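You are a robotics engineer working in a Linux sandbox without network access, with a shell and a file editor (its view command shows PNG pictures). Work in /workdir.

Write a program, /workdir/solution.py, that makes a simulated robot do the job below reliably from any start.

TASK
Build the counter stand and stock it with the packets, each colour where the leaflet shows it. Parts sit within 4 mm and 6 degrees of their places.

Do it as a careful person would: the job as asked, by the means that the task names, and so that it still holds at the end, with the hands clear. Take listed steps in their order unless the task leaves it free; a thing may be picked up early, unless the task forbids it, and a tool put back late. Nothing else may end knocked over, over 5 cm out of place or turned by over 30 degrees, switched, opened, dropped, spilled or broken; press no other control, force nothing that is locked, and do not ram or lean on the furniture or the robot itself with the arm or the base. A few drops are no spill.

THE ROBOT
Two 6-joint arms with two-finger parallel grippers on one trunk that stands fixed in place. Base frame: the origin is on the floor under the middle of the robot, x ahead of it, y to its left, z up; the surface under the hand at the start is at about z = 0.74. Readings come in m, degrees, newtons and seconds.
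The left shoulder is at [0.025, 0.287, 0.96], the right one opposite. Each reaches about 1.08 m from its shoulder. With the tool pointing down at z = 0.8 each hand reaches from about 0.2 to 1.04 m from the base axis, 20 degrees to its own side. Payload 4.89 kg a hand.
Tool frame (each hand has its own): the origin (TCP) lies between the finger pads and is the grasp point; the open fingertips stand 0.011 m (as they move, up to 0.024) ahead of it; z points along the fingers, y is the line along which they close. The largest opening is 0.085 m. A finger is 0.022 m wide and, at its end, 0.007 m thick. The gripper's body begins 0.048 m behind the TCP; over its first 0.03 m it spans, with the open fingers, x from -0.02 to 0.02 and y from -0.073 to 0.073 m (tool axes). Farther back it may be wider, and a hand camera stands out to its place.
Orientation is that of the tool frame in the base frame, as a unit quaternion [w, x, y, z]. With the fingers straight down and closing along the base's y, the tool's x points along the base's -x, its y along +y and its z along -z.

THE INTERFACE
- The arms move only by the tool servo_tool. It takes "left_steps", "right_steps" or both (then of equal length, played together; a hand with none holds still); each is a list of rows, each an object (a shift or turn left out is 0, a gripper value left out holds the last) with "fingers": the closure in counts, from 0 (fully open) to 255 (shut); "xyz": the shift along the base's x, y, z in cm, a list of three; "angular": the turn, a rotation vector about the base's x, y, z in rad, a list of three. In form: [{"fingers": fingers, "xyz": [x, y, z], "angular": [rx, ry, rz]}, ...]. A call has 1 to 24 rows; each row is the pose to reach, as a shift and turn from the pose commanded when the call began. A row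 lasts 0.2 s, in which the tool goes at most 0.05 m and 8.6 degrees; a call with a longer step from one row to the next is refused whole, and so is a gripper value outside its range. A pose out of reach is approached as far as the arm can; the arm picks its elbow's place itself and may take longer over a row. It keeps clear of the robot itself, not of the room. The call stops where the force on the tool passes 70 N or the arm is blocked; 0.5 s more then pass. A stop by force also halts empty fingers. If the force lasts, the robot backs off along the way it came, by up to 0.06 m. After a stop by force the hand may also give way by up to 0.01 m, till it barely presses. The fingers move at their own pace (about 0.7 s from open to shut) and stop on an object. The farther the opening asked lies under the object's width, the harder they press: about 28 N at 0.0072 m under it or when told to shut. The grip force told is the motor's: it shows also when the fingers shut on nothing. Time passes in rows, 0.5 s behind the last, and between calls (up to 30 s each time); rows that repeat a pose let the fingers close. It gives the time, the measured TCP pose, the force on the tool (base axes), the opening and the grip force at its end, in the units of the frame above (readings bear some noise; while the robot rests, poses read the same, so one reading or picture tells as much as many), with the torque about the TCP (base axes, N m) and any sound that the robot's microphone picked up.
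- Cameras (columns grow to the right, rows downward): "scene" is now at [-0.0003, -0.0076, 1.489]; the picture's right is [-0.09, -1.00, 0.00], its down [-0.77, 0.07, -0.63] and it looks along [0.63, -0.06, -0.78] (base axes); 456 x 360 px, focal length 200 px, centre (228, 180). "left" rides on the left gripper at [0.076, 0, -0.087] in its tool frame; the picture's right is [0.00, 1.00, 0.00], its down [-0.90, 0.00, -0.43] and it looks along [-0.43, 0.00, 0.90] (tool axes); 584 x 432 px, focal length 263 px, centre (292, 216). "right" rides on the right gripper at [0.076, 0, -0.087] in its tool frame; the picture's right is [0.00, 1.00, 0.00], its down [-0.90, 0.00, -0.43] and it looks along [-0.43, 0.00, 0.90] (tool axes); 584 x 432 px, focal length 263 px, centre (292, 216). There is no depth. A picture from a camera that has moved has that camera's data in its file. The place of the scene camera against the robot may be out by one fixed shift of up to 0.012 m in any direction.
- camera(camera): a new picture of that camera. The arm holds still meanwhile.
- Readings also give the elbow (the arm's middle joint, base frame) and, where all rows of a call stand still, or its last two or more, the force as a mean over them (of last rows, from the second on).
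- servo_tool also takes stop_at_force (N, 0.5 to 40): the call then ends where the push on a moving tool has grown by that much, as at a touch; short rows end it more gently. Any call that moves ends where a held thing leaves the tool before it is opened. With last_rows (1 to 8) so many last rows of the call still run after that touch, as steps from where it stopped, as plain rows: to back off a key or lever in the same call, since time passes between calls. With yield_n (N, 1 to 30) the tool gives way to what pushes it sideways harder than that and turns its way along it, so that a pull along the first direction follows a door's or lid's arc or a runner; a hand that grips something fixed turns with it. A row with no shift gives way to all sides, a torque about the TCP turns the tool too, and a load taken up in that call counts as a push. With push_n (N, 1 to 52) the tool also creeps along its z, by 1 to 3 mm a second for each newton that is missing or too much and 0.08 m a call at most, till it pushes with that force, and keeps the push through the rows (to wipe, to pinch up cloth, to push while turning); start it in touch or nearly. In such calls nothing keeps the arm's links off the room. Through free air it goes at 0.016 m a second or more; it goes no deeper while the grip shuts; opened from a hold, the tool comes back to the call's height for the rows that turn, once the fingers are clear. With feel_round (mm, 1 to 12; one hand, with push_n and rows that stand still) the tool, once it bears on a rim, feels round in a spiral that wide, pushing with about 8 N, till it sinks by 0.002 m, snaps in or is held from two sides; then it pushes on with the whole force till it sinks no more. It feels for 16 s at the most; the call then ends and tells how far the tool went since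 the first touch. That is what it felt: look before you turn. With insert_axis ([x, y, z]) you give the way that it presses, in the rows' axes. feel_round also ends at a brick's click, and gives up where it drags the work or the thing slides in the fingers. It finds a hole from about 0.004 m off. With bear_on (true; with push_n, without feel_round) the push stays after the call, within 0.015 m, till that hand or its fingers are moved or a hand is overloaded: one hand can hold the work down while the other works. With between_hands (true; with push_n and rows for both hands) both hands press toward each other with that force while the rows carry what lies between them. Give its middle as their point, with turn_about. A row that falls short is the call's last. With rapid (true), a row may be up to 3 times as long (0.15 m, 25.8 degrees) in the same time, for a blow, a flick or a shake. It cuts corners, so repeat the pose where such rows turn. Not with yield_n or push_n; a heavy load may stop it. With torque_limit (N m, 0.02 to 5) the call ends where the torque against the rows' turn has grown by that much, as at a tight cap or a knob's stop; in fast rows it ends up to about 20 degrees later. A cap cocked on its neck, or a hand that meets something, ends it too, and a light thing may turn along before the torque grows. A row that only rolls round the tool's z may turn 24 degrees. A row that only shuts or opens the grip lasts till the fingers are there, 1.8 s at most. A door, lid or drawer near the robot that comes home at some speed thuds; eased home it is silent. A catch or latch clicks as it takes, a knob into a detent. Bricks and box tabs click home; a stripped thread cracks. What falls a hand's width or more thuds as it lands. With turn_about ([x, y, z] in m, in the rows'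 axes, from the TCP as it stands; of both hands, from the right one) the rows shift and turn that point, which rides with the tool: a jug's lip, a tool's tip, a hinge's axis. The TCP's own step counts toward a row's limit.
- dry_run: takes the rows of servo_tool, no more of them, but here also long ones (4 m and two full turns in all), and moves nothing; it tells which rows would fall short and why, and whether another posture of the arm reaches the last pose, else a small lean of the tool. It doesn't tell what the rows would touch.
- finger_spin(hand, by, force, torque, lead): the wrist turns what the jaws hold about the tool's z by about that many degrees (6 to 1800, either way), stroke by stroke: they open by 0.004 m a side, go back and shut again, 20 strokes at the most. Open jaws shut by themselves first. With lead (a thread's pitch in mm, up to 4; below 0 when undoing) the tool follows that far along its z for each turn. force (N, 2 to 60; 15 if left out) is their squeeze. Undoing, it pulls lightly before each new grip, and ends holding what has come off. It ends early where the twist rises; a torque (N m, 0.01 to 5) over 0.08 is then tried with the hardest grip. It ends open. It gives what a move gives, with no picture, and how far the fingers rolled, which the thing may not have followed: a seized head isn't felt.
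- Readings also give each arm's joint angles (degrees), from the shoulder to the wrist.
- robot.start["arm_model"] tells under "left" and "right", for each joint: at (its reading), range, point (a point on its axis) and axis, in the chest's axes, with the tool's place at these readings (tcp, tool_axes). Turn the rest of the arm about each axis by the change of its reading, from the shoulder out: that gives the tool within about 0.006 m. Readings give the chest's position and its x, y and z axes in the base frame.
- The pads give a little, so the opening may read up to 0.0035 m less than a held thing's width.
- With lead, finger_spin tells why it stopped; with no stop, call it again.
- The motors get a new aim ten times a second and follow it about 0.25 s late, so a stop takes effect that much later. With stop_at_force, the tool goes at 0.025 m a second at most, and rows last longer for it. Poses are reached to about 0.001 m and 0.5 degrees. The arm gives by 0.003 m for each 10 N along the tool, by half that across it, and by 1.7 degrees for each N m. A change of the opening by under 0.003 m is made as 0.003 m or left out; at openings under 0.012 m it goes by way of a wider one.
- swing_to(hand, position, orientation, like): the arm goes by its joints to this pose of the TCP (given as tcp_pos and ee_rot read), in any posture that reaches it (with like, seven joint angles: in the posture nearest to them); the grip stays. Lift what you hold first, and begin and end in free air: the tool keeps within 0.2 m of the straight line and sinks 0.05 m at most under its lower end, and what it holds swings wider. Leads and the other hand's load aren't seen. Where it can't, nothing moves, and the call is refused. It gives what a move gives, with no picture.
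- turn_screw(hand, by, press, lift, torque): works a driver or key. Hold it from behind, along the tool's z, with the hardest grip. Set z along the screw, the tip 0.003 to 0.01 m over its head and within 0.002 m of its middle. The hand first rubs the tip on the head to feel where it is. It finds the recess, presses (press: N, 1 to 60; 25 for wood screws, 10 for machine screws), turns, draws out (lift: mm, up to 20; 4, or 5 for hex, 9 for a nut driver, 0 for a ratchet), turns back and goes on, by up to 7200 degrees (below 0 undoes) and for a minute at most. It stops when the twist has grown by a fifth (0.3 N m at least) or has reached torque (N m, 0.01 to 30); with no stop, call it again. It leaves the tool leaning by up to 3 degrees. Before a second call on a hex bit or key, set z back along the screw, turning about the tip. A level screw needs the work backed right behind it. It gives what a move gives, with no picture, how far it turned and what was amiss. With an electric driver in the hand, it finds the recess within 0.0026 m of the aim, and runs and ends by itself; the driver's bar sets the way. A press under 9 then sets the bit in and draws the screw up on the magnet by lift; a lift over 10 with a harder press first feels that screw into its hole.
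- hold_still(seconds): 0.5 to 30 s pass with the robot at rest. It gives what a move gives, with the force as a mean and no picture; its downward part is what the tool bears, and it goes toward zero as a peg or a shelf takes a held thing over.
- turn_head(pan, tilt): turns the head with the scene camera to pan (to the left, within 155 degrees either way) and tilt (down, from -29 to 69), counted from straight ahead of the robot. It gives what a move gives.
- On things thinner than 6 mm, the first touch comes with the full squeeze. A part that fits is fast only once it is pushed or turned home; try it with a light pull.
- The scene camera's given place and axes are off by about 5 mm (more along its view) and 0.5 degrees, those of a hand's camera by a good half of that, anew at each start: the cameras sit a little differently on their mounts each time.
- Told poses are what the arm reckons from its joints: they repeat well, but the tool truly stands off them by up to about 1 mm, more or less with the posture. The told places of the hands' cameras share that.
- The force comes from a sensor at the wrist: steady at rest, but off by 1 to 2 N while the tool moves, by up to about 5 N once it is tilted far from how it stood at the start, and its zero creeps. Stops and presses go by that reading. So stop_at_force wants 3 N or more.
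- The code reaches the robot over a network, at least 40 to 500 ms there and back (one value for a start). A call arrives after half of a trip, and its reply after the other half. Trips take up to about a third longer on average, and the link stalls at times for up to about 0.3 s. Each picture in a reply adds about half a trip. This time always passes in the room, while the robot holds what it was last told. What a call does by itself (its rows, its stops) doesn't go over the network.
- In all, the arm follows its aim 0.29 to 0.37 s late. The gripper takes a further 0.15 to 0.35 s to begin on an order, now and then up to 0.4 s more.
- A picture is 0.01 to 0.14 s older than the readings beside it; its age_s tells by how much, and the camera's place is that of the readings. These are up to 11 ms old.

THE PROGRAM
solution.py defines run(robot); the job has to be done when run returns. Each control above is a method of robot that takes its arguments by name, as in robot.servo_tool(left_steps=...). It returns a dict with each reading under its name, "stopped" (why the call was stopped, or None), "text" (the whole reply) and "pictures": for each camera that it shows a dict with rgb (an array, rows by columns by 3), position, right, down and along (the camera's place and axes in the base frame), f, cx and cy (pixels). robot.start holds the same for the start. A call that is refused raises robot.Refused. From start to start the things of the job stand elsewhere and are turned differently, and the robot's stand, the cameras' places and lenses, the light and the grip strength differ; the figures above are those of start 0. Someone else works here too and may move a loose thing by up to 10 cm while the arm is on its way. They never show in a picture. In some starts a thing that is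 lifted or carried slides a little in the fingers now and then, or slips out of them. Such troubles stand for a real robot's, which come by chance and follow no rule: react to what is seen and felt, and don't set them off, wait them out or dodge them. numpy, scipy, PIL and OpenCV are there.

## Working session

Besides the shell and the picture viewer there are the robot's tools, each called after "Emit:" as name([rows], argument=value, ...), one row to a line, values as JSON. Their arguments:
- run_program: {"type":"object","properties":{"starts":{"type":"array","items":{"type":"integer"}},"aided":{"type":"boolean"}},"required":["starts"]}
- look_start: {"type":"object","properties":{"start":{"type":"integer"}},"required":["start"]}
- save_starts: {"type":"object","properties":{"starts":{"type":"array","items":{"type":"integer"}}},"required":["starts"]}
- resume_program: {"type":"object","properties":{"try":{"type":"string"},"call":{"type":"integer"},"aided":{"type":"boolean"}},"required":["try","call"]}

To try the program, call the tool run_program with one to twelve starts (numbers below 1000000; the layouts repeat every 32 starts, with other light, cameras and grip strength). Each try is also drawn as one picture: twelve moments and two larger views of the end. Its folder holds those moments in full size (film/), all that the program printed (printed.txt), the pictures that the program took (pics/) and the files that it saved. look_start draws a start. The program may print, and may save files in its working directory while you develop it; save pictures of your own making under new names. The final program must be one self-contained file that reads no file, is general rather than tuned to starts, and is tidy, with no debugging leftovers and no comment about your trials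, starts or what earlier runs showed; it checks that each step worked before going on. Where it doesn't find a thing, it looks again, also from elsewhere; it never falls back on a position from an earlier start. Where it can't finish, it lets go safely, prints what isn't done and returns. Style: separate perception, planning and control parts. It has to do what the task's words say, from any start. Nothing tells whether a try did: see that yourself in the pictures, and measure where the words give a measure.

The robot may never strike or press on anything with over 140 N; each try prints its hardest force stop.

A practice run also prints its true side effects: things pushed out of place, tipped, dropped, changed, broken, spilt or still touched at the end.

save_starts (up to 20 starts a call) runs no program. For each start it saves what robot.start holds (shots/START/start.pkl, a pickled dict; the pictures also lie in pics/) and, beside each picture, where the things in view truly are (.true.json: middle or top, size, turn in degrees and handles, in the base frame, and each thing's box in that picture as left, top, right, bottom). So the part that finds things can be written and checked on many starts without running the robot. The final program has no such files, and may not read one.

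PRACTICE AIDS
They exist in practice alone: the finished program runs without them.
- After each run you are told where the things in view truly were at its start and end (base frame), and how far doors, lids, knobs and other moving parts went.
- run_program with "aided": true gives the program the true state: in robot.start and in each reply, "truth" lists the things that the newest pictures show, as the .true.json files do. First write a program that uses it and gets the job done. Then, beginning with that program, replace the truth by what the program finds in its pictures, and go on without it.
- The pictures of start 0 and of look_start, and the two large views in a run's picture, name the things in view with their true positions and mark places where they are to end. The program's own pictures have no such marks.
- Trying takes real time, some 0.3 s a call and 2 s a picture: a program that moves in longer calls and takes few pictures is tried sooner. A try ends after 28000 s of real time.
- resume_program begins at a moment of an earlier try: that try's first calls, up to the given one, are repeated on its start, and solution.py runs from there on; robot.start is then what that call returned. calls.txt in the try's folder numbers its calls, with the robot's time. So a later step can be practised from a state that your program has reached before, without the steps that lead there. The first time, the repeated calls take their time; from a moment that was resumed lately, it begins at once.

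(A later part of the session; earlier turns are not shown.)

```bash
cd /workdir/dev; cat p6_plan.py p7_hand.py p8_crew.py
```

```text
# =====================================================================================
# Planning, second part: free space, routes, viewpoints and grips.
# =====================================================================================

class Space:
    """Boxes and spheres to keep clear of."""

    def __init__(self, bodies, tools=None, spheres=()):
        self.bodies, self.tools = list(bodies), tools
        self.spheres = np.reshape(spheres, (-1, 4))
        frames = [inverse(body.pose_with(tools) @ shift(*corners.mean(0)))
                  for body in bodies for corners in body.shape.blocks]
        self.turns = np.array([frame[:3, :3] for frame in frames]).reshape(-1, 3).T
        self.shifts = np.array([frame[:3, 3] for frame in frames])
        self.halves = np.concatenate([np.diff(body.shape.blocks, axis=1)[:, 0] / 2 for body in bodies])

    def clearance(self, spheres):
        """The least gap that the spheres leave; to the other arm, 15 mm of it don't count."""
        local = (spheres[:, :3] @ self.turns).reshape(len(spheres), -1, 3) + self.shifts
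        beyond = np.abs(local) - self.halves
        distances = np.linalg.norm(np.maximum(beyond, 0), axis=2) + np.minimum(beyond.max(2), 0)
        between = cdist(spheres[:, :3], self.spheres[:, :3]) - self.spheres[:, 3] - 0.015
        return float((np.c_[distances, between] - spheres[:, 3:]).min())

    def in_sight(self, points, eye):
        """The share of the points that nothing hides from the eye."""
        rays = unit(eye - points)
        offsets = self.spheres[None, :, :3] - points[:, None, :]
        ahead = np.clip((offsets * rays[:, None, :]).sum(2), 0, np.linalg.norm(eye - points, axis=1)[:, None])
        behind_arm = np.linalg.norm(offsets - ahead[..., None] * rays[:, None, :], axis=2) < self.spheres[:, 3]
        return 1 - (behind_arm.any(1) | hidden(points, eye, self.bodies, self.tools)).mean()


@dataclass
class Mover:
    """An arm, with the opening of its gripper and the body that it holds."""
    arm: Arm
    opening: float
    load: Body = None

    def spheres(self, tool):
        spheres = self.arm.spheres(tool, self.opening)
        if self.load is None:
            return spheres
        skin = apply(tool @ self.load.pose, self.load.shape.skin)
        return np.concatenate([spheres, np.c_[skin, np.zeros(len(skin))]])

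    def passes(self, space, poses, margin):
        """Whether the straight ways between the poses are within reach and clear by the margin."""
        def shares(distance, angle):
            count = int(max(distance / 0.02, angle / 8)) + 1
            return np.arange(1, count + 1) / count

        tools = [tool for start, end in zip(poses, poses[1:]) for tool in self.arm.line(start, end, shares)]
        tools = tools[len(tools) // 2::3] + tools
        return self.arm.reaches(tools, 0.006) and all(space.clearance(self.spheres(tool)) > margin for tool in tools)

    def route(self, space, start, goal):
        """Poses that lead to the goal by the lowest clear way, or None."""
        margin = min([0.018] + [space.clearance(self.spheres(tool)) - 0.002 for tool in (start, goal)])
        if self.passes(space, [start, goal], margin):
            return [goal]

        def raised(tool, height, back):
            toward = unit((self.arm.shoulder - tool[:3, 3]) * [1, 1, 0])
            return moved(tool, *(back * toward + max(height - tool[2, 3], 0) * UP))

        lowest = min(start[2, 3], goal[2, 3])
        options = product(np.arange(lowest + 0.025, 1.17, 0.025), (0, 0.06, 0.14), (0, 0.06, 0.14))
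        for height, first, second in sorted(options, key=lambda o: o[0] + o[1] + o[2]):
            poses = [start, raised(start, height, first), raised(goal, height, second), goal]
            if self.arm.reaches(poses[1:], 0.006) and self.passes(space, poses, margin):
                return [pose for before, pose in zip(poses, poses[1:]) if max(gap(before, pose)) > 1e-4]
        return None


def sighting(target, distance, heading, slant):
    """The tool pose whose camera sees the target, clear of the fingers, along a ray slanted off the vertical."""
    tool = turn("z", heading) @ turn("y", 17 - slant) @ DOWN
    ray = (turn("z", heading) @ turn("y", -slant))[:3, :3] @ -UP
    tool[:3, 3] = np.asarray(target) - distance * ray - tool[:3, :3] @ MOUNT[:3, 3]
    return tool


def viewpoints(mover, space, points, distance, heading, slant, period=360):
    """Clear tool poses from which the points are seen, those most like the wished one first."""
    target, options = points.mean(0), []
    for turned, slanted, scale in product(range(-165, 181, 15), (0, -10, 10, -20, 20, -30), (1, 1.25, 0.8)):
        cost = abs(wrap(turned - heading, period)) + 1.5 * abs(slanted) + 60 * abs(scale - 1) + 0.05 * abs(turned)
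        options.append((cost, turned, slant + slanted, distance * scale))
    put_off = []
    for _, turned, slanted, away in sorted(options)[:260]:
        tool = sighting(target, away, turned, slanted)
        if slanted < 70 and mover.arm.reaches(tool) and space.clearance(mover.spheres(tool)) > 0.02:
            if space.in_sight(points, (tool @ MOUNT)[:3, 3]) > 0.7:
                yield tool
            else:
                put_off.append(tool)
    yield from put_off


@dataclass(eq=False)
class Grasp:
    """The tool's pose in a thing's frame, the thing's width there and the opening to come and go with."""
    tool: np.ndarray
    width: float
    opening: float
    cost: float


def pinch(point, heading, tilt, width, opening, cost, beyond=19):
    """A grasp from above, tilted about the closing axis, with the fingertips so far beyond a point (mm)."""
    tool = shift(*np.array(point) * MM) @ turn("z", heading) @ turn("y", -tilt) @ DOWN
    tool = tool @ shift(z=beyond * MM - tip_of(width * MM))
    return Grasp(tool, width * MM, opening * MM, cost + abs(tilt) * (1.0 if tilt > 0 else 1.5))


def edge_pinch(point, lying, heading, tilt, width, opening, cost):
    """A grasp from above of a thing that lies turned so, with the fingertips' lowest corner at a point (mm)."""
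    grasp = pinch((0, 0, 0), heading, tilt, width, opening, cost + 100, beyond=0)
    grasp.tool = shift(*np.array(point) * MM) @ lying.T @ grasp.tool @ shift(x=-0.011 * np.sign(tilt))
    return grasp


SLANTS = (0, 20, -20, -35, -45, -55)
GRASPS = {
    SIDE: [pinch((x, 0, z), heading, tilt, 6, 28, abs(x - 15) + 1.5 * (z - 62))
           for x, z, heading, tilt in product((15, 30), (62, 68, 74), (0, 180), (0, 12, 24, 36, 45, -15, -30))]
    + [edge_pinch((x, -up * (3 - low), z), turn("x", 90 * up), heading + turned, tilt, width, opening, cost + 9 * low)
       for (x, z, turned, width, opening, cost), up, heading, tilt, low in product(
           ((39, 59, 90, 74, 85, 0), (39, 88, 90, 20, 40, 40), (-14, 23, 0, 46, 66, 0), (-63, 28.5, 0, 35, 55, 30),
            (63, 46, 0, 70, 85, 30)), (1, -1), (0, 180), SLANTS, (1.0, 2.2))],
    SHELF: [pinch((0, y, 21.5 + 0.15 * abs(tilt)), heading, tilt, 74, 85, abs(y))
            for y, heading, tilt in product((0, -25, 25), (90, -90), (0, 15, -15))]
    + [pinch((0, y, 26 + 0.18 * abs(tilt)), heading, tilt, 4, 26, 40)
       for y, heading, tilt in product((-35, 35), (0, 180), (0, 15, 25, -15))],
    POST: [pinch((0, 0, z), heading, tilt, 12, 32, z - 100)
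           for z, heading, tilt in product((100, 110), range(0, 360, 30), (0, 15, 30, 42, 54))]
    + [edge_pinch((0, -4.5, z), turn("x", 90), heading, tilt, 12, opening, abs(z - 75) + 36 - opening)
       for z, heading, tilt, opening in product((60, 80, 100), (90, -90), SLANTS, (36, 22))],
    HEADER: [pinch((0, y, 43), heading, tilt, 14, 36, 0.7 * abs(y))
             for y, heading, tilt in product((0, -30, 30, -55, 55), (90, -90), (0, 15, 30, 42, -15, -30, -42))]
    + [edge_pinch((-5.5 * up, y, 30), turn("y", -90 * up), heading, tilt, 60, 80, abs(y))
       for y, up, heading, tilt in product((0, -30, 30), (1, -1), (90, -90), SLANTS)],
}
PACKET_GRASPS = [pinch(apply(turn("z", heading), (x, 0, z + 0.1 * abs(tilt))), heading, tilt, width, width + room,
                       2 * abs(x) + 30 * (width - 58) + 10 * (z - 3.5) + 4 * (12 - room), beyond=0)
                 for (heading, width), tilt, x, z, room in product(((0, 58), (180, 58), (90, 60), (-90, 60)),
                                                                   (0, 12, 25, -12), (0, 9, -9), (3.5, 5.5), (12, 6))]
GRASPS |= dict.fromkeys(PACKETS, PACKET_GRASPS)


@dataclass
class Move:
    """How one arm takes a body and in which of the offered poses it leaves it."""
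    arm: Arm
    grasp: Grasp
    seat: np.ndarray


def way_out(tools):
    """The shift by which open fingers rise by a unit along their pads."""
    closing = tools[..., :3, 1]
    return (UP - closing * closing[..., 2:]) / np.maximum(1 - closing[..., 2:] ** 2, 0.1)


def backed_off(tools, rise):
    result = np.array(tools)
    result[..., :3, 3] += rise * way_out(tools)
    return result


def headroom(skin, tool, opening):
    """How far the open fingers must rise to stand clear above these points."""
    spheres = gripper_spheres(opening)
    lowest = (apply(tool, spheres[:, :3])[:, 2] - spheres[:, 3]).min()
    return max(skin[:, 2].max() + 0.02 - lowest, 0.02)


def moves(arms, body, grasps, seats, space):
    """The ways of bringing the body to one of the seats that are within reach and clear, best first.

    The space holds everything but the body itself.
    """
    poses = np.array([body.lying, *seats])
    tools = poses[:, None] @ np.array([grasp.tool for grasp in grasps]).reshape(-1, 4, 4)
    awkward = np.array([arm.strain(tools) + 0.2 * arm.strain(backed_off(tools, 0.06)) for arm in arms])
    awkward[:, (tools[..., 2, 2] > -0.3) | (np.abs(tools[..., 2, 1]) > 0.7)] = np.inf
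    turned = np.arccos(np.clip(((tools[:1] * tools[1:])[..., :3, :3].sum((2, 3)) - 1) / 2, -1, 1))
    costs = awkward[:, :1] + awkward[:, 1:] + 0.1 * np.degrees(turned) + [grasp.cost for grasp in grasps]

    @cache
    def room(a, p, g):
        arm, tool, grasp = arms[a], tools[p, g], grasps[g]
        rise = headroom(apply(poses[p], body.shape.skin), tool, grasp.opening)
        stages = [(0, grasp.width)] + [(share * rise, grasp.opening) for share in (0, 0.3, 0.6, 1)]
        if not arm.reaches(backed_off(tool, rise)):
            return -np.inf
        return min(space.clearance(arm.spheres(backed_off(tool, height), opening)) for height, opening in stages)

    order = np.argwhere(np.isfinite(costs))[np.argsort(costs[np.isfinite(costs)])]
    for least, most in ((0.002, np.inf), (0, 0.002)):
        for a, s, g in order:
            if room(a, 0, g) > least and least < min(room(a, 0, g), room(a, s + 1, g)) <= most:
                yield Move(arms[a], grasps[g], seats[s])


# =====================================================================================
# Control, first part: the hands.
# =====================================================================================

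class Setback(Exception):
    """A step did not work out."""


def counts_for(opening):
    return int(np.clip(round(255 * (1 - opening / 0.085)), 0, 255))


class Hand:
    """One arm with its gripper and camera."""

    def __init__(self, robot, name, readings):
        self.robot, self.name, self.readings = robot, name, readings
        self.side = 1 if name == "left" else -1
        self.arm = Arm(readings["arm_model"][name], readings["chest position"])
        self.camera = Camera(name)
        self.aim = self.pose
        self.load, self.least_width = None, None

    @property
    def pose(self):
        w, x, y, z = self.readings[self.name + "_ee_rot"]
        pose = shift(*self.readings[self.name + "_tcp_pos"])
        pose[:3, :3] = Rotation.from_quat([x, y, z, w]).as_matrix()
        return pose

    @property
    def opening(self):
        return self.readings[self.name + "_width"]

    def play(self, poses, fingers=None, **options):
        """Runs one row for each pose; tells why the call stopped, or None."""
        rows = []
        for pose in poses:
            spin = Rotation.from_matrix(pose[:3, :3] @ self.aim[:3, :3].T).as_rotvec()
            rows.append({"xyz": (100 * (pose[:3, 3] - self.aim[:3, 3])).tolist(), "angular": spin.tolist()})
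            if fingers is not None:
                rows[-1]["fingers"] = fingers
        reply = self.robot.servo_tool(**{self.name + "_steps": rows}, **options)
        self.readings.update(reply)
        distance, angle = gap(self.pose, poses[-1])
        short = "out of reach" in reply["text"] or distance > 0.02 or angle > 5
        self.aim = self.pose if reply["stopped"] or short else poses[-1]
        if self.load is not None and self.opening < self.least_width:
            body = self.give_up()
            body.lost = True
            raise Setback(f"the {body.shape.name} slipped out of the {self.name} hand")
        if short and not reply["stopped"] and distance > 0.003:
            raise Setback(f"the {self.name} hand fell short by {distance / MM:.0f} mm")
        return reply["stopped"]

    def take_up(self, body, least_width):
        """Counts the body as held for as long as the fingers stay that far apart."""
        body.pose, body.holder = inverse(self.aim) @ body.pose, self.name
        self.load, self.least_width = body, least_width

    def give_up(self):
        body, self.load = self.load, None
        body.free({self.name: self.pose})
        return body

    def way(self, targets, pace):
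        """Row poses through the targets, easing out of and into each."""
        def shares(distance, angle):
            count = max(1, int(np.ceil(1.25 * max(distance / pace, angle / 8.0))))
            steps = np.arange(1, count + 1) / count
            return steps - 0.22 * np.sin(2 * np.pi * steps) / (2 * np.pi)

        starts = [self.aim] + list(targets[:-1])
        return [pose for start, end in zip(starts, targets) for pose in self.arm.line(start, end, shares)]

    def go(self, *targets, pace=0.045, fingers=None):
        """Moves through free air, and makes sure that the hand arrives."""
        poses = self.way(targets, pace) + [targets[-1]]
        for part in np.array_split(np.array(poses), int(np.ceil(len(poses) / 22))):
            stopped = self.play(part, fingers)
            if stopped:
                raise Setback(f"the {self.name} hand {stopped}")
        distance, angle = gap(self.pose, targets[-1])
        if distance > 0.004 or angle > 2:
            self.aim = self.pose
            raise Setback(f"the {self.name} hand fell short by {distance / MM:.0f} mm")

    def feel_down(self, goal, heights, force, way=UP):
        """Lowers the tool through these heights over the goal; tells whether it met that force."""
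        poses = np.array([moved(goal, *height * way) for height in heights])
        return any(self.play(part, stop_at_force=force) for part in np.array_split(poses, (len(poses) + 23) // 24))

    def set_opening(self, opening):
        self.play([self.aim], counts_for(opening))


# =====================================================================================
# Control, second part: both hands among the things on the table.
# =====================================================================================

OPEN = 0.085


class Scene:
    """What is known of the things on the table."""

    def __init__(self):
        self.corner = self.base = self.leaflet = self.packet_tray = None
        self.fixtures, self.loose, self.mounted = [], [], {}

    @property
    def area(self):
        return np.array([self.corner + 0.03, self.corner + TABLE_SIZE - 0.03])

    def things(self, *but):
        return [body for body in (self.base, *self.mounted.values(), *self.loose)
                if body is not None and not body.lost and body not in but]

    def bodies(self, *but):
        return self.things(*but) + self.fixtures

    def stand(self):
        """The base and what is mounted on it, with how far each may be from where it was last seen."""
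        play = {SIDE: sigmas(0.3, 0.3, 0.2, 0.7, 0.1, 0.2), SHELF: sigmas(0.4, 0.4, 0.3, 0.1, 0.2, 0.2),
                POST: sigmas(0.3, 0.3, 0.3, 0.7, 0.7), HEADER: sigmas(1, 1, 0.3, 0.1, 0.7, 0.4)}
        return {self.base: sigmas(2, 2, 1, 0.15, 0.15, 0.5)} | {
            body: play.get(body.shape, sigmas(0.5, 0.5, 0.5)) for body in self.mounted.values()}

    def mount(self, place, body, pose):
        self.loose.remove(body)
        self.mounted[place], body.parent, body.pose = body, self.base, pose

    def unmount(self, place):
        body = self.mounted.pop(place)
        body.free()
        self.loose.append(body)
        return body

    def target(self, place, seat):
        """Where on the base the part is to sit, given how the parts that carry it truly stand."""
        if not place.supports:
            return seat
        pins = [np.array([place.pose[0, 3], support.pose[1, 3], place.pose[2, 3] + place.depth])
                for support in place.supports]
        poses = [self.mounted[support].pose for support in place.supports]
        right, left = (apply(pose @ inverse(support.seat_like(pose)), pin)
                       for support, pose, pin in zip(place.supports, poses, pins))
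        offset = (right + left - sum(pins)) / 2
        return moved(seat, *offset[:2]) @ turn("z", np.degrees(np.arctan2(right[0] - left[0], left[1] - right[1])))

    def sits(self, place):
        """Whether the last fit showed the thing in its place."""
        body = self.mounted[place]
        return place.holds(body.pose) and body.matched > 0.5

    def astray(self, place):
        """Whether the last fit showed that the thing is no longer in its place."""
        body = self.mounted[place]
        return body.seen > 60 and (body.matched < 0.25 or body.matched > 0.6 and not place.holds(body.pose))

    def resting_places(self, body):
        """Poses in which the body could rest on free table top, the nearest to the base's front first."""
        others = Space([other for other in self.bodies(body) if other.shape is not ROOM], {})
        radius = np.linalg.norm(body.shape.bounds[1] - body.shape.middle) + 0.03
        spots = lattice(self.corner + (radius, 0.25), self.corner + TABLE_SIZE - 0.2, 0.03)
        front = apply(self.base.pose, (-0.25, 0, 0))[:2]
        taken = []
        for spot in sorted(spots, key=lambda spot: np.linalg.norm(spot - front)):
            apart = all(np.linalg.norm(spot - other) > 0.15 for other in taken)
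            if len(taken) < 3 and apart and others.clearance(np.array([[*spot, TABLE + 0.005, radius]])) > 0:
                taken.append(spot)
                for rest, yaw in product(RESTS[body.shape], range(0, 360, 45)):
                    yield upright(*spot, TABLE, yaw) @ rest


class Crew:
    """Moves the hands without touching anything, and looks with them."""

    def __init__(self, robot, scene):
        self.robot, self.scene = robot, scene
        readings = dict(robot.start)
        self.hands = [Hand(robot, name, readings) for name in ("left", "right")]

    def other(self, hand):
        return self.hands[hand is self.hands[0]]

    def hand_of(self, arm):
        return next(hand for hand in self.hands if hand.arm is arm)

    def nearest(self, point):
        """The empty hand whose shoulder is nearest to the point."""
        return min((hand for hand in self.hands if hand.load is None),
                   key=lambda hand: np.linalg.norm(hand.arm.shoulder - point))

    @property
    def tools(self):
        return {hand.name: hand.pose for hand in self.hands}

    def space(self, hand, coming=()):
        """What the hand has to keep clear of: things, and the other arm as it is and in its coming poses."""
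        other = self.other(hand)
        arm = [other.arm.spheres(pose, other.opening) for pose in (other.pose, *coming)]
        return Space(self.scene.bodies(hand.load), self.tools, arm)

    def try_travel(self, hand, goal, opening=None):
        mover, space = Mover(hand.arm, opening or hand.opening, hand.load), self.space(hand)
        if space.clearance(mover.spheres(goal)) < 0.002:
            return False
        route = mover.route(space, hand.aim, goal)
        if route is not None:
            hand.go(*route, fingers=opening and counts_for(opening))
        return route is not None

    def travel(self, hand, goal, opening=None):
        """Brings the hand to the goal, sending the other one aside if it is in the way."""
        if self.try_travel(hand, goal, opening):
            return
        self.park(self.other(hand))
        if not self.try_travel(hand, goal, opening):
            self.park(hand)
            if not self.try_travel(hand, goal, opening):
                raise Setback(f"no clear way for the {hand.name} hand")

    def park(self, hand):
        y = 0.56 if hand.side > 0 else max(-0.52, self.scene.corner[1] + 0.24)
        for x, z in ((0.44, 1.04), (0.5, 1.1)):
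            if self.try_travel(hand, shift(x, y, z) @ DOWN):
                return

    def withdraw(self, hand):
        """Lifts the hand until it and its load are clear of things."""
        mover, space = Mover(hand.arm, hand.opening, hand.load), Space(self.scene.bodies(hand.load), self.tools)
        tools = [tool for tool in (moved(hand.pose, z=z) for z in np.arange(0.02, 0.13, 0.01))
                 if hand.arm.reaches(tool, 0.004)]
        if tools:
            hand.go(next((tool for tool in tools if space.clearance(mover.spheres(tool)) > 0.012), tools[-1]),
                    pace=0.012)

    def look(self, hand):
        other = self.other(hand)
        picture = self.robot.camera(camera=hand.name)["pictures"][hand.name]
        return View(hand.camera, picture, self.tools, hand.opening, other.arm.spheres(other.pose, other.opening))

    def face(self, hand, points, distance, heading, slant, period=360, coming=()):
        """Brings the empty hand's camera to see the points about as wished; tells whether it could."""
        space = self.space(hand, coming)
        options = viewpoints(Mover(hand.arm, OPEN), space, points, distance, heading, slant, period)
        return any(self.try_travel(hand, tool, OPEN) for tool in islice(options, 5))

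    def inspect(self, points, distance, wishes, hand=None):
        """Pictures of the points, one for each wished heading (outward) and slant, with the other hand aside."""
        hand = hand or self.nearest(points.mean(0))
        other = self.other(hand)
        if np.linalg.norm((other.pose[:3, 3] - points.mean(0))[:2]) < distance + 0.2:
            self.park(other)
        return [self.look(hand) for heading, slant in wishes
                if self.face(hand, points, distance, hand.side * heading, slant)]
```

```bash
cd /workdir/dev; cat p9_a_survey.py
```

```text
# =====================================================================================
# The job, first part: getting to know the table, and looking for things again.
# =====================================================================================

LOOKOUTS = [(1, 0.37, 1.02), (-1, 0.48, 0.52), (-1, 0.35, 0.33), (-1, 0.2, 0.34), (1, 0.48, 0.82)]
MORE_LOOKOUTS = [(1, 0.22, 0.9), (1, 0.25, 0.66), (1, 0.5, 1.08), (-1, 0.5, 0.3), (-1, 0.3, 0.6)]


class Survey:
    """Finds the table and the things on it, learns how the hands' cameras sit, and reads the leaflet."""

    def __init__(self, crew):
        self.crew, self.scene = crew, crew.scene
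        self.views, self.spare = [], list(MORE_LOOKOUTS)

    def carry_out(self):
        scene = self.scene
        scene.corner = self.table_corner()
        room = [Body(ROOM, shift(*scene.corner, TABLE)), Body(TRUNK, shift())]
        scene.fixtures = room + [Body(UNKNOWN, room[0].pose)]
        self.views = self.look_out(LOOKOUTS)
        scene.base, = self.find(BASE, 1, TABLE)
        self.calibrate()
        for shape, count in ((SHELF, 2), (SIDE, 2), (HEADER, 1), (POST, 2)):
            scene.loose += sorted(self.find(shape, count, TRAY_FLOOR), key=lambda body: body.pose[1, 3])
        for _ in range(2):
            self.furnish(room)
            fit({body: sigmas(2, 2, 0.3, 0.05, 0.05, 1.5) for body in scene.loose}, self.views, scene.bodies())
        self.furnish(room)
        for shape in PACKETS:
            found = find_packets(shape, self.views, [TRAY_FLOOR], scene.area, covers=scene.things() + [scene.leaflet])
            scene.loose += (found + [Body(shape, scene.packet_tray.pose, lost=True) for _ in range(3)])[:3]

    def furnish(self, room):
        """Stands the parts upright, and sets their holders, their trays and the leaflet around them."""
        scene = self.scene
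        for body in scene.loose:
            yaw = np.degrees(np.arctan2(body.pose[1, 0], body.pose[0, 0]))
            body.pose = upright(*body.centre[:2], TRAY_FLOOR, wrap(yaw, body.shape.period or 360))
        side, header = (moved(next(body.pose for body in scene.loose if body.shape is shape), z=TABLE - TRAY_FLOOR)
                        for shape in (SIDE, HEADER))
        scene.packet_tray = Body(PACKET_TRAY, header @ shift(-0.13))
        scene.leaflet = Body(LEAFLET, shift(*header[:3, 3]) @ shift(0.035, -0.04) @ turn("y", 26))
        scene.fixtures = room + [scene.packet_tray, scene.leaflet, Body(CLOTH, scene.base.pose),
                                 Body(PARTS_TRAY, side @ shift(0.058, -0.082))]
        scene.fixtures += [Body(HOLDERS[body.shape], body.pose) for body in scene.loose if body.shape in HOLDERS]

    def table_corner(self):
        robot, camera = self.crew.robot, Camera("scene")
        corner = find_table(View(camera, robot.start["pictures"]["scene"]))
        for tilt in (55, 45):
            if corner is None:
                robot.turn_head(pan=0, tilt=tilt)
                corner = find_table(View(camera, robot.camera(camera="scene")["pictures"]["scene"]))
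        if corner is None:
            raise Setback("the table was not found")
        return corner

    def look_out(self, lookouts):
        """Pictures from high above the table, each by the hand of a side at a place from the table's corner."""
        views, corner = [], self.scene.corner
        for side, x, y in lookouts:
            hand = self.crew.hands[side < 0]
            if hand.load is None:
                self.crew.travel(hand, shift(min(corner[0] + x, 0.72), corner[1] + y, 1.07) @ DOWN, OPEN)
                views.append(self.crew.look(hand))
        return views

    def find(self, shape, count, floor):
        while True:
            guesses = upright_guesses(shape, self.views, floor, self.scene.area, 4 + 3 * count)
            found = find_parts(shape, guesses, sigmas(5, 5, 2, 1, 1, 4), self.views, count, self.scene.things())
            if len(found) == count:
                return found
            if not self.spare:
                raise Setback(f"a {shape.name} was not found")
            self.views += self.look_out([self.spare.pop(0)])

    def calibrate(self):
        base = self.scene.base
        for hand in self.crew.hands:
            self.views += self.crew.inspect(base.centre[None], 0.32, [(45, 10), (-35, 45), (-110, 20)], hand)
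        fit({base: sigmas(5, 5, 0.7, 0.1, 0.1, 1)}, self.views, reaches=(8, 6, 5, 4, 3, 3, 2),
            cameras=[hand.camera for hand in self.crew.hands])
        if base.matched < 0.6:
            raise Setback("the pictures of the base don't agree")

    def read_leaflet(self):
        """The places of the packets."""
        leaflet = self.scene.leaflet
        panel = apply(leaflet.pose @ LEAFLET_FACE, lattice(np.array([0.12, 0.03, 0.004]), [0.19, 0.1, 0.004], 0.04))
        for distance, *wish in ((0.28, 15, 40), (0.24, 35, 45), (0.34, 0, 50), (0.28, 30, 25)):
            for view in self.crew.inspect(panel, distance, [wish]):
                rows = read_panel(view, leaflet)
                if rows is not None:
                    return pockets(rows)
        raise Setback("the leaflet could not be read")

    def seek(self, body):
        """Finds a lost body again: around its last place, then all over the table."""
        spot = np.r_[np.clip(body.centre[:2], *self.scene.area), TABLE + 0.04]
        views = self.crew.inspect(spot[None], 0.34, [(70, 35), (0, 35), (-70, 35), (0, 0)])
        area = np.clip(around(spot, 0.27), *self.scene.area)
        for lookouts in ((), LOOKOUTS + MORE_LOOKOUTS):
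            views += self.look_out(lookouts)
            found = views and self.identify(body.shape, views, self.scene.area if lookouts else area)
            if found:
                body.pose, body.lost = found[0].pose, False
                return
        raise Setback(f"the {body.shape.name} was not found")

    def identify(self, shape, views, area):
        """The bodies of the shape, other than the known ones, that the views show in the area."""
        scene, known = self.scene, self.scene.things()
        if shape in PACKETS:
            covers = [body for body in known if body.shape.tint is CRIMSON] + [scene.leaflet]
            return find_packets(shape, views, TABLE + np.arange(0.002, 0.12, 0.006), area, known, covers)
        if shape is BASE:
            guesses = upright_guesses(shape, views, TABLE, area, 6)
            return find_parts(shape, guesses, sigmas(5, 5, 1, 0.2, 0.2, 4), views, 1, (), scene.fixtures)
        covers = [body for body in known if body.shape.tint is shape.tint] + [scene.leaflet]
        guesses = tumbled_guesses(shape, views, area, covers, 10)
        return find_parts(shape, guesses, sigmas(5, 5, 5, 4, 4, 4), views, 1, known, scene.fixtures)

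    def check_stand(self):
        """Looks the stand over from both sides, and fits all of it to what shows."""
        middle = apply(self.scene.base.pose, [[0.01, 0, 0.07]])
        views = [view for hand in self.crew.hands if hand.load is None
                 for view in self.crew.inspect(middle, 0.3, [(-50, 45), (0, 15)], hand)]
        loosened = {body: 3 * play for body, play in self.scene.stand().items()}
        fit(loosened, views, self.scene.bodies(), sway=ROUGH / 3)
```

```bash
cd /workdir/dev; cat p9_b_handle.py
```

```text
# =====================================================================================
# The job, second part: building the stand.
# =====================================================================================

TRIES_IN_A_ROW, MOST_TRIES = 3, 9
TWO_HANDED = sigmas(1.2, 1.2, 1.2, 0.2, 0.2, 0.2)
FEELING = [(0, 0)] + [(r * MM * np.cos(a), r * MM * np.sin(a))
                      for r, first in ((1.0, 0), (1.9, 0.5)) for a in (np.arange(4) + first) * np.pi / 2]


class Builder:
    """Takes a part, lines it up by sight, seats it and checks it; after a setback it tries again."""

    def __init__(self, crew, survey):
        self.crew, self.scene, self.survey = crew, crew.scene, survey
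        self.hand, self.body, self.grasp = crew.hands[0], None, None
        self.origin = self.seat = None
        self.barred, self.tries = [], Counter()

    def work_through(self, places):
        """Fills the places; tells whether all of them are filled."""
        while vacant := [place for place in places if place not in self.scene.mounted]:
            place = self.first_of(vacant)
            if self.tries[place] >= MOST_TRIES:
                return False
            self.tries[place] += 1
            try:
                self.fill(place)
            except Setback as setback:
                print(f"{place.name}: {setback}")
                self.recover(put_back=self.tries[place] % TRIES_IN_A_ROW == 0)
        return True

    def first_of(self, vacant):
        return vacant[0]

    def fill(self, place):
        if self.scene.base.lost:
            self.survey.seek(self.scene.base)
        if self.hand.load is None:
            self.fetch(place)
        self.line_up(lambda: self.scene.base.pose @ self.scene.target(place, self.seat), place.depth)
        self.set_in(self.scene.base.pose @ self.scene.target(place, self.seat), place.depth)
        self.leave(place)

    def recover(self, put_back):
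        """Gets the hands clear; after a fall, finds the thing and sees what it has done to the stand."""
        try:
            self.crew.park(self.crew.other(self.hand))
            self.crew.withdraw(self.hand)
            if self.hand.load is not None and put_back:
                self.set_down(self.origin)
            if self.body in self.scene.loose and self.body.lost:
                self.seek(self.body)
                self.review()
        except Setback as setback:
            print(f"While recovering: {setback}")

    def review(self):
        """Checks the stand, and counts what has left its place as loose again."""
        self.survey.check_stand()
        for place in [place for place in self.scene.mounted if self.scene.astray(place)]:
            body = self.scene.unmount(place)
            body.lost = body.matched < 0.6

    def seek(self, body):
        """Looks for a lost body, and gives it up if it can't be found."""
        self.scene.loose.remove(body)
        self.survey.seek(body)
        self.scene.loose.append(body)

    # Taking things ---------------------------------------------------------------------

    def fetch(self, place):
        """Takes a loose thing that suits the place, in a grip that can bring it there."""
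        body = self.choose(place)
        for _ in range(3):
            self.examine(body)
            move = self.plan(body, place)
            if move is not None:
                self.take(body, move)
                self.seat = inverse(self.scene.base.pose) @ move.seat
                return
            self.relay(body, place)
        raise Setback(f"no grip brings the {body.shape.name} to its place")

    def choose(self, place):
        """The thing that has been in hand, or else one that can be brought straight to the place."""
        bodies = [body for body in self.scene.loose if body.shape is place.shape]
        if not bodies:
            self.tries[place] = MOST_TRIES
            raise Setback(f"no {place.shape.name} is left")
        for body in bodies:
            if body.lost:
                self.seek(body)
        if self.body in bodies:
            return self.body
        return next((body for body in bodies if self.plan(body, place) is not None), bodies[0])

    def examine(self, body):
        """Measures from close by how the body lies."""
        skin = apply(body.pose, body.shape.skin)
        views = self.crew.inspect(skin[::len(skin) // 20], 0.26, [(40, 35), (-40, 35)])
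        fit_widely(body, sigmas(4, 4, 3, 1.5, 1.5, 1.5), views, self.scene.bodies())
        if body.matched < 0.5:
            self.lose(body)
        if lean_of(body.pose) > 20:
            body.pose = right_way_round(body, sigmas(4, 4, 4, 1, 1, 1), views, self.scene.bodies(body)).pose

    @staticmethod
    def lose(body):
        body.lost = True
        raise Setback(f"the {body.shape.name} is not where it was")

    def seats(self, place):
        return place.seats()

    def ways(self, body, seats):
        grasps = [grasp for grasp in GRASPS[body.shape] if not any(
            body is other and gap(grasp.tool, tool)[1] < 10 for other, tool in self.barred)]
        return moves([hand.arm for hand in self.crew.hands], body, grasps, seats, Space(self.scene.bodies(body)))

    def plan(self, body, place):
        return next(self.ways(body, [self.scene.base.pose @ seat for seat in self.seats(place)]), None)

    def relay(self, body, place):
        """Sets the body down on free table top; if it can, so that another grip takes it on to its place."""
        start, tried = body.pose, {}
        for move in list(islice(self.ways(body, list(self.scene.resting_places(body))), 1500)):
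            if id(move.seat) not in tried:
                tried[id(move.seat)], body.pose = move, move.seat
                onward = self.plan(body, place)
                body.pose = start
                if onward is not None:
                    break
        else:
            if not tried:
                raise Setback(f"the fingers can't get at the {body.shape.name}")
            move = next(iter(tried.values()))
        self.take(body, move)
        self.set_down(move.seat)

    def take(self, body, move):
        hand, grasp = self.hand, self.grasp = self.crew.hand_of(move.arm), move.grasp
        tool = body.pose @ grasp.tool
        rise = headroom(apply(body.pose, body.shape.skin), tool, grasp.opening)
        self.crew.travel(hand, backed_off(tool, rise), grasp.opening)
        self.confirm(body, self.crew.look(hand))
        tool = body.pose @ grasp.tool
        hand.go(backed_off(tool, rise))
        if hand.feel_down(tool, [*np.linspace(rise, 0, int(rise / 0.005) + 2)[1:], 0], 5, way_out(tool)):
            if hand.pose[2, 3] - tool[2, 3] > 0.002:
                self.barred.append((body, grasp.tool))
                hand.go(backed_off(tool, rise), pace=0.012)
                raise Setback(f"the fingers met something at the {body.shape.name}")
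            hand.go(backed_off(hand.pose, tip_of(grasp.width) - tip_of(grasp.opening) + 0.0005))
        self.body, self.origin = body, body.pose
        least_width = self.squeeze()
        if not least_width < hand.opening < grasp.width + 0.004:
            hand.set_opening(grasp.opening)
            hand.go(backed_off(tool, rise), pace=0.012)
            raise Setback(f"the fingers missed the {body.shape.name}")
        hand.take_up(body, least_width)
        hand.go(moved(hand.aim, z=0.04), pace=0.012)

    def confirm(self, body, view):
        """Makes sure, from right above it, that the body is still there."""
        fit({body: play_at_rest(body)}, [view], self.scene.bodies())
        if body.seen > 20 and body.matched < 0.5:
            self.lose(body)

    def squeeze(self):
        """Closes the fingers; tells the least opening that they can have with the thing between them."""
        self.hand.set_opening(0)
        return self.grasp.width - 0.003

    # Placing things --------------------------------------------------------------------

    def tool_for(self, pose):
        """The tool's pose when what it holds has this pose."""
        return pose @ inverse(self.hand.load.pose)

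    def line_up(self, target, depth):
        """Brings the held thing right over the pose that target() tells, with the other hand watching."""
        hand, other, base = self.hand, self.crew.other(self.hand), self.scene.base
        body, hover = hand.load, depth + 0.009
        self.measure([hand])
        goal = self.tool_for(target())
        self.crew.travel(hand, moved(goal, z=hover + 0.011))
        hand.go(moved(goal, z=hover), pace=0.01)
        watching = self.crew.face(other, *self.watch(apply(hand.pose @ body.pose, body.shape.skin)),
                                  coming=[goal, moved(goal, z=0.09)])
        for _ in range(4):
            self.measure([hand, other] if watching else [hand])
            if base.seen > 200 and base.matched < 0.4:
                self.lose(base)
            over = moved(self.tool_for(target()), z=hover)
            distance, angle = gap(hand.pose @ body.pose, over @ body.pose)
            hand.go(over, pace=0.005)
            if distance < 0.002 and angle < 1:
                return

    def watch(self, skin):
        """What the other hand is to see, and from where: facing the held part's broad side."""
        spread = np.linalg.svd(skin[:, :2] - skin[:, :2].mean(0), full_matrices=False)[2]
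        across = self.hand.pose[:2, 1] if self.hand.load.shape is POST else spread[1]
        heading = np.degrees(np.arctan2(across[1], across[0]))
        return skin[skin[:, 2] <= np.median(skin[:, 2])][::3], 0.27, heading, 55, 180

    def measure(self, hands):
        """Fits the held thing, and the stand, to what these hands see."""
        body, views = self.hand.load, [self.crew.look(hand) for hand in hands]
        options = dict(reaches=(9, 7, 5, 3, 2, 2), sway=TWO_HANDED, anchor=views[0])
        fit_widely(body, play_in_grip(body), views, self.scene.bodies(), **options)
        fit({body: play_in_grip(body)} | self.scene.stand(), views, self.scene.bodies(), **options)

    def lower(self, pose, depth):
        """Lowers the held thing toward this pose, feeling about for the way in if it lands on a rim."""
        hand, goal = self.hand, self.tool_for(pose)
        for dx, dy in FEELING:
            spot = moved(goal, dx, dy)
            if dx or dy:
                hand.play([moved(hand.aim, z=0.003), moved(spot, z=hand.aim[2, 3] - goal[2, 3] + 0.003)])
            heights = [*np.arange(hand.aim[2, 3] - goal[2, 3], depth + 0.003, -0.0025),
                       *(depth + np.arange(2, -4, -1) * MM), *np.arange(depth - 0.005, -0.003, -0.002)]
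            hand.feel_down(spot, heights, 4)
            if hand.pose[2, 3] - goal[2, 3] < depth - 0.003:
                return spot
        raise Setback("it missed its seat")

    def set_in(self, pose, depth):
        """Lowers the part into its seat and presses it home."""
        hand, goal = self.hand, self.lower(pose, depth)
        hand.feel_down(goal, np.arange(hand.pose[2, 3] - goal[2, 3], -0.01, -0.0015), 18)
        if hand.pose[2, 3] - goal[2, 3] > depth / 2:
            raise Setback("it did not go home")
        hand.play([hand.pose] * 2)

    def let_go(self):
        """Opens the fingers and lifts them clear."""
        hand, body = self.hand, self.hand.give_up()
        rise = headroom(apply(body.pose, body.shape.skin), hand.aim, self.grasp.opening)
        hand.set_opening(self.grasp.opening)
        hand.go(backed_off(hand.aim, rise), pace=0.02)

    def leave(self, place):
        """Lets go, and makes sure that the thing sits in its place."""
        body, pose = self.hand.load, self.scene.target(place, self.seat)
        self.let_go()
        self.scene.mount(place, body, moved(pose, z=place.pose[2, 3] - pose[2, 3]))
        views = [self.crew.look(hand) for hand in (self.hand, self.crew.other(self.hand))]
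        fit(self.scene.stand() | {body: play_in_seat(body)}, views, self.scene.bodies(),
            sway=TWO_HANDED, anchor=views[0])
        if not self.scene.sits(place):
            self.survey.check_stand()
        if not self.scene.sits(place):
            self.scene.unmount(place).lost = body.matched < 0.6
            raise Setback("it does not sit right")

    def set_down(self, rest):
        """Lays the held thing down in this pose."""
        body = self.hand.load
        self.line_up(lambda: rest, 0.022)
        self.lower(rest, 0.008)
        self.let_go()
        body.pose, self.barred = rest, []


# =====================================================================================
# The job, third part: stocking the stand.
# =====================================================================================

class Stocker(Builder):
    """Takes a packet lightly by two edges of its film, and lets it into its pocket from the walls' height."""

    def __init__(self, crew, survey):
        super().__init__(crew, survey)
        self.close_ups = []

    def first_of(self, vacant):
        """Puts a pocket that gives trouble off until the others are filled."""
        return min(vacant, key=lambda place: self.tries[place] // TRIES_IN_A_ROW)

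    def fill(self, place):
        to_base = inverse(self.scene.base.pose)
        for body in self.scene.things():
            if body in self.scene.loose and body.shape is place.shape and body.holder is None:
                if place.holds(to_base @ body.pose):
                    self.scene.mount(place, body, to_base @ body.pose)
                    return
        super().fill(place)

    def seats(self, place):
        return [moved(seat, z=place.depth - 0.0015) for seat in place.seats()]

    def examine(self, body):
        """Finds the packet's middle, its height and its turn from close by."""
        views = self.close_ups = self.crew.inspect(body.centre[None], 0.18, [(0, 35), (0, 0)])
        floors = body.pose[2, 3] + np.arange(-0.006, 0.007, 0.003)
        others = [other for other in self.scene.things(body) if other.shape in PACKETS]
        found = views and find_packets(body.shape, views, floors, around(body.centre, 0.02), others)
        if not found:
            self.lose(body)
        yaw, body.pose = yaw_of(body.pose), found[0].pose
        fit({body: sigmas(2, 2, 2)}, views, reaches=(5, 4, 3, 2))
        body.pose = body.pose @ turn("z", yaw + wrap(film_yaw(body, views) - yaw, 90))

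    def confirm(self, body, view):
        start = body.pose
        fit({body: sigmas(3, 3, 0.1)}, [view])
        if body.matched < 0.45 or gap(start, body.pose)[0] > 0.007:
            self.lose(body)
        body.pose = body.pose @ turn("z", wrap(film_yaw(body, self.close_ups + [view]) - yaw_of(body.pose), 90))

    def squeeze(self):
        self.hand.set_opening(0.052)
        return 0.054

    def tool_for(self, pose):
        """Allows for a slide across the fingers only: their tips have to stay above the pocket's walls."""
        held = inverse(self.grasp.tool)
        slide = (inverse(held) @ self.hand.load.pose)[:3, 3] * (1, 1, 0)
        return pose @ inverse(held @ shift(*slide))

    def line_up(self, target, depth):
        super().line_up(target, 0.01)

    def watch(self, skin):
        return skin[::8], 0.3, 55 * self.hand.side, 45, 360

    def set_in(self, pose, depth):
        hand, goal = self.hand, self.tool_for(pose)
        hand.feel_down(goal, [*np.arange(hand.pose[2, 3] - goal[2, 3], 0, -0.0025)[1:], 0, 0], 3.5)
        if hand.pose[2, 3] - goal[2, 3] > 0.005:
            raise Setback("it met something above its pocket")


# =====================================================================================
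# The job as a whole.
# =====================================================================================

def run(robot):
    scene = Scene()
    crew = Crew(robot, scene)
    survey = Survey(crew)
    builder, stocker = Builder(crew, survey), Stocker(crew, survey)
    stock = None
    try:
        survey.carry_out()
        for _ in range(3):
            if not builder.work_through(ASSEMBLY):
                break
            stock = stock or survey.read_leaflet()
            stocker.work_through(stock)
            stocker.review()
            if len(scene.mounted) == len(ASSEMBLY) + len(stock):
                break
        for hand in crew.hands:
            crew.park(hand)
    except Setback as setback:
        print(f"Stopped: {setback}.")
    undone = [place.name for place in (*ASSEMBLY, *(stock or ())) if place not in scene.mounted]
    undone += [] if stock else ["packets"]
    print("Not done: " + ", ".join(undone) if undone else "The stand is built and stocked.")
```

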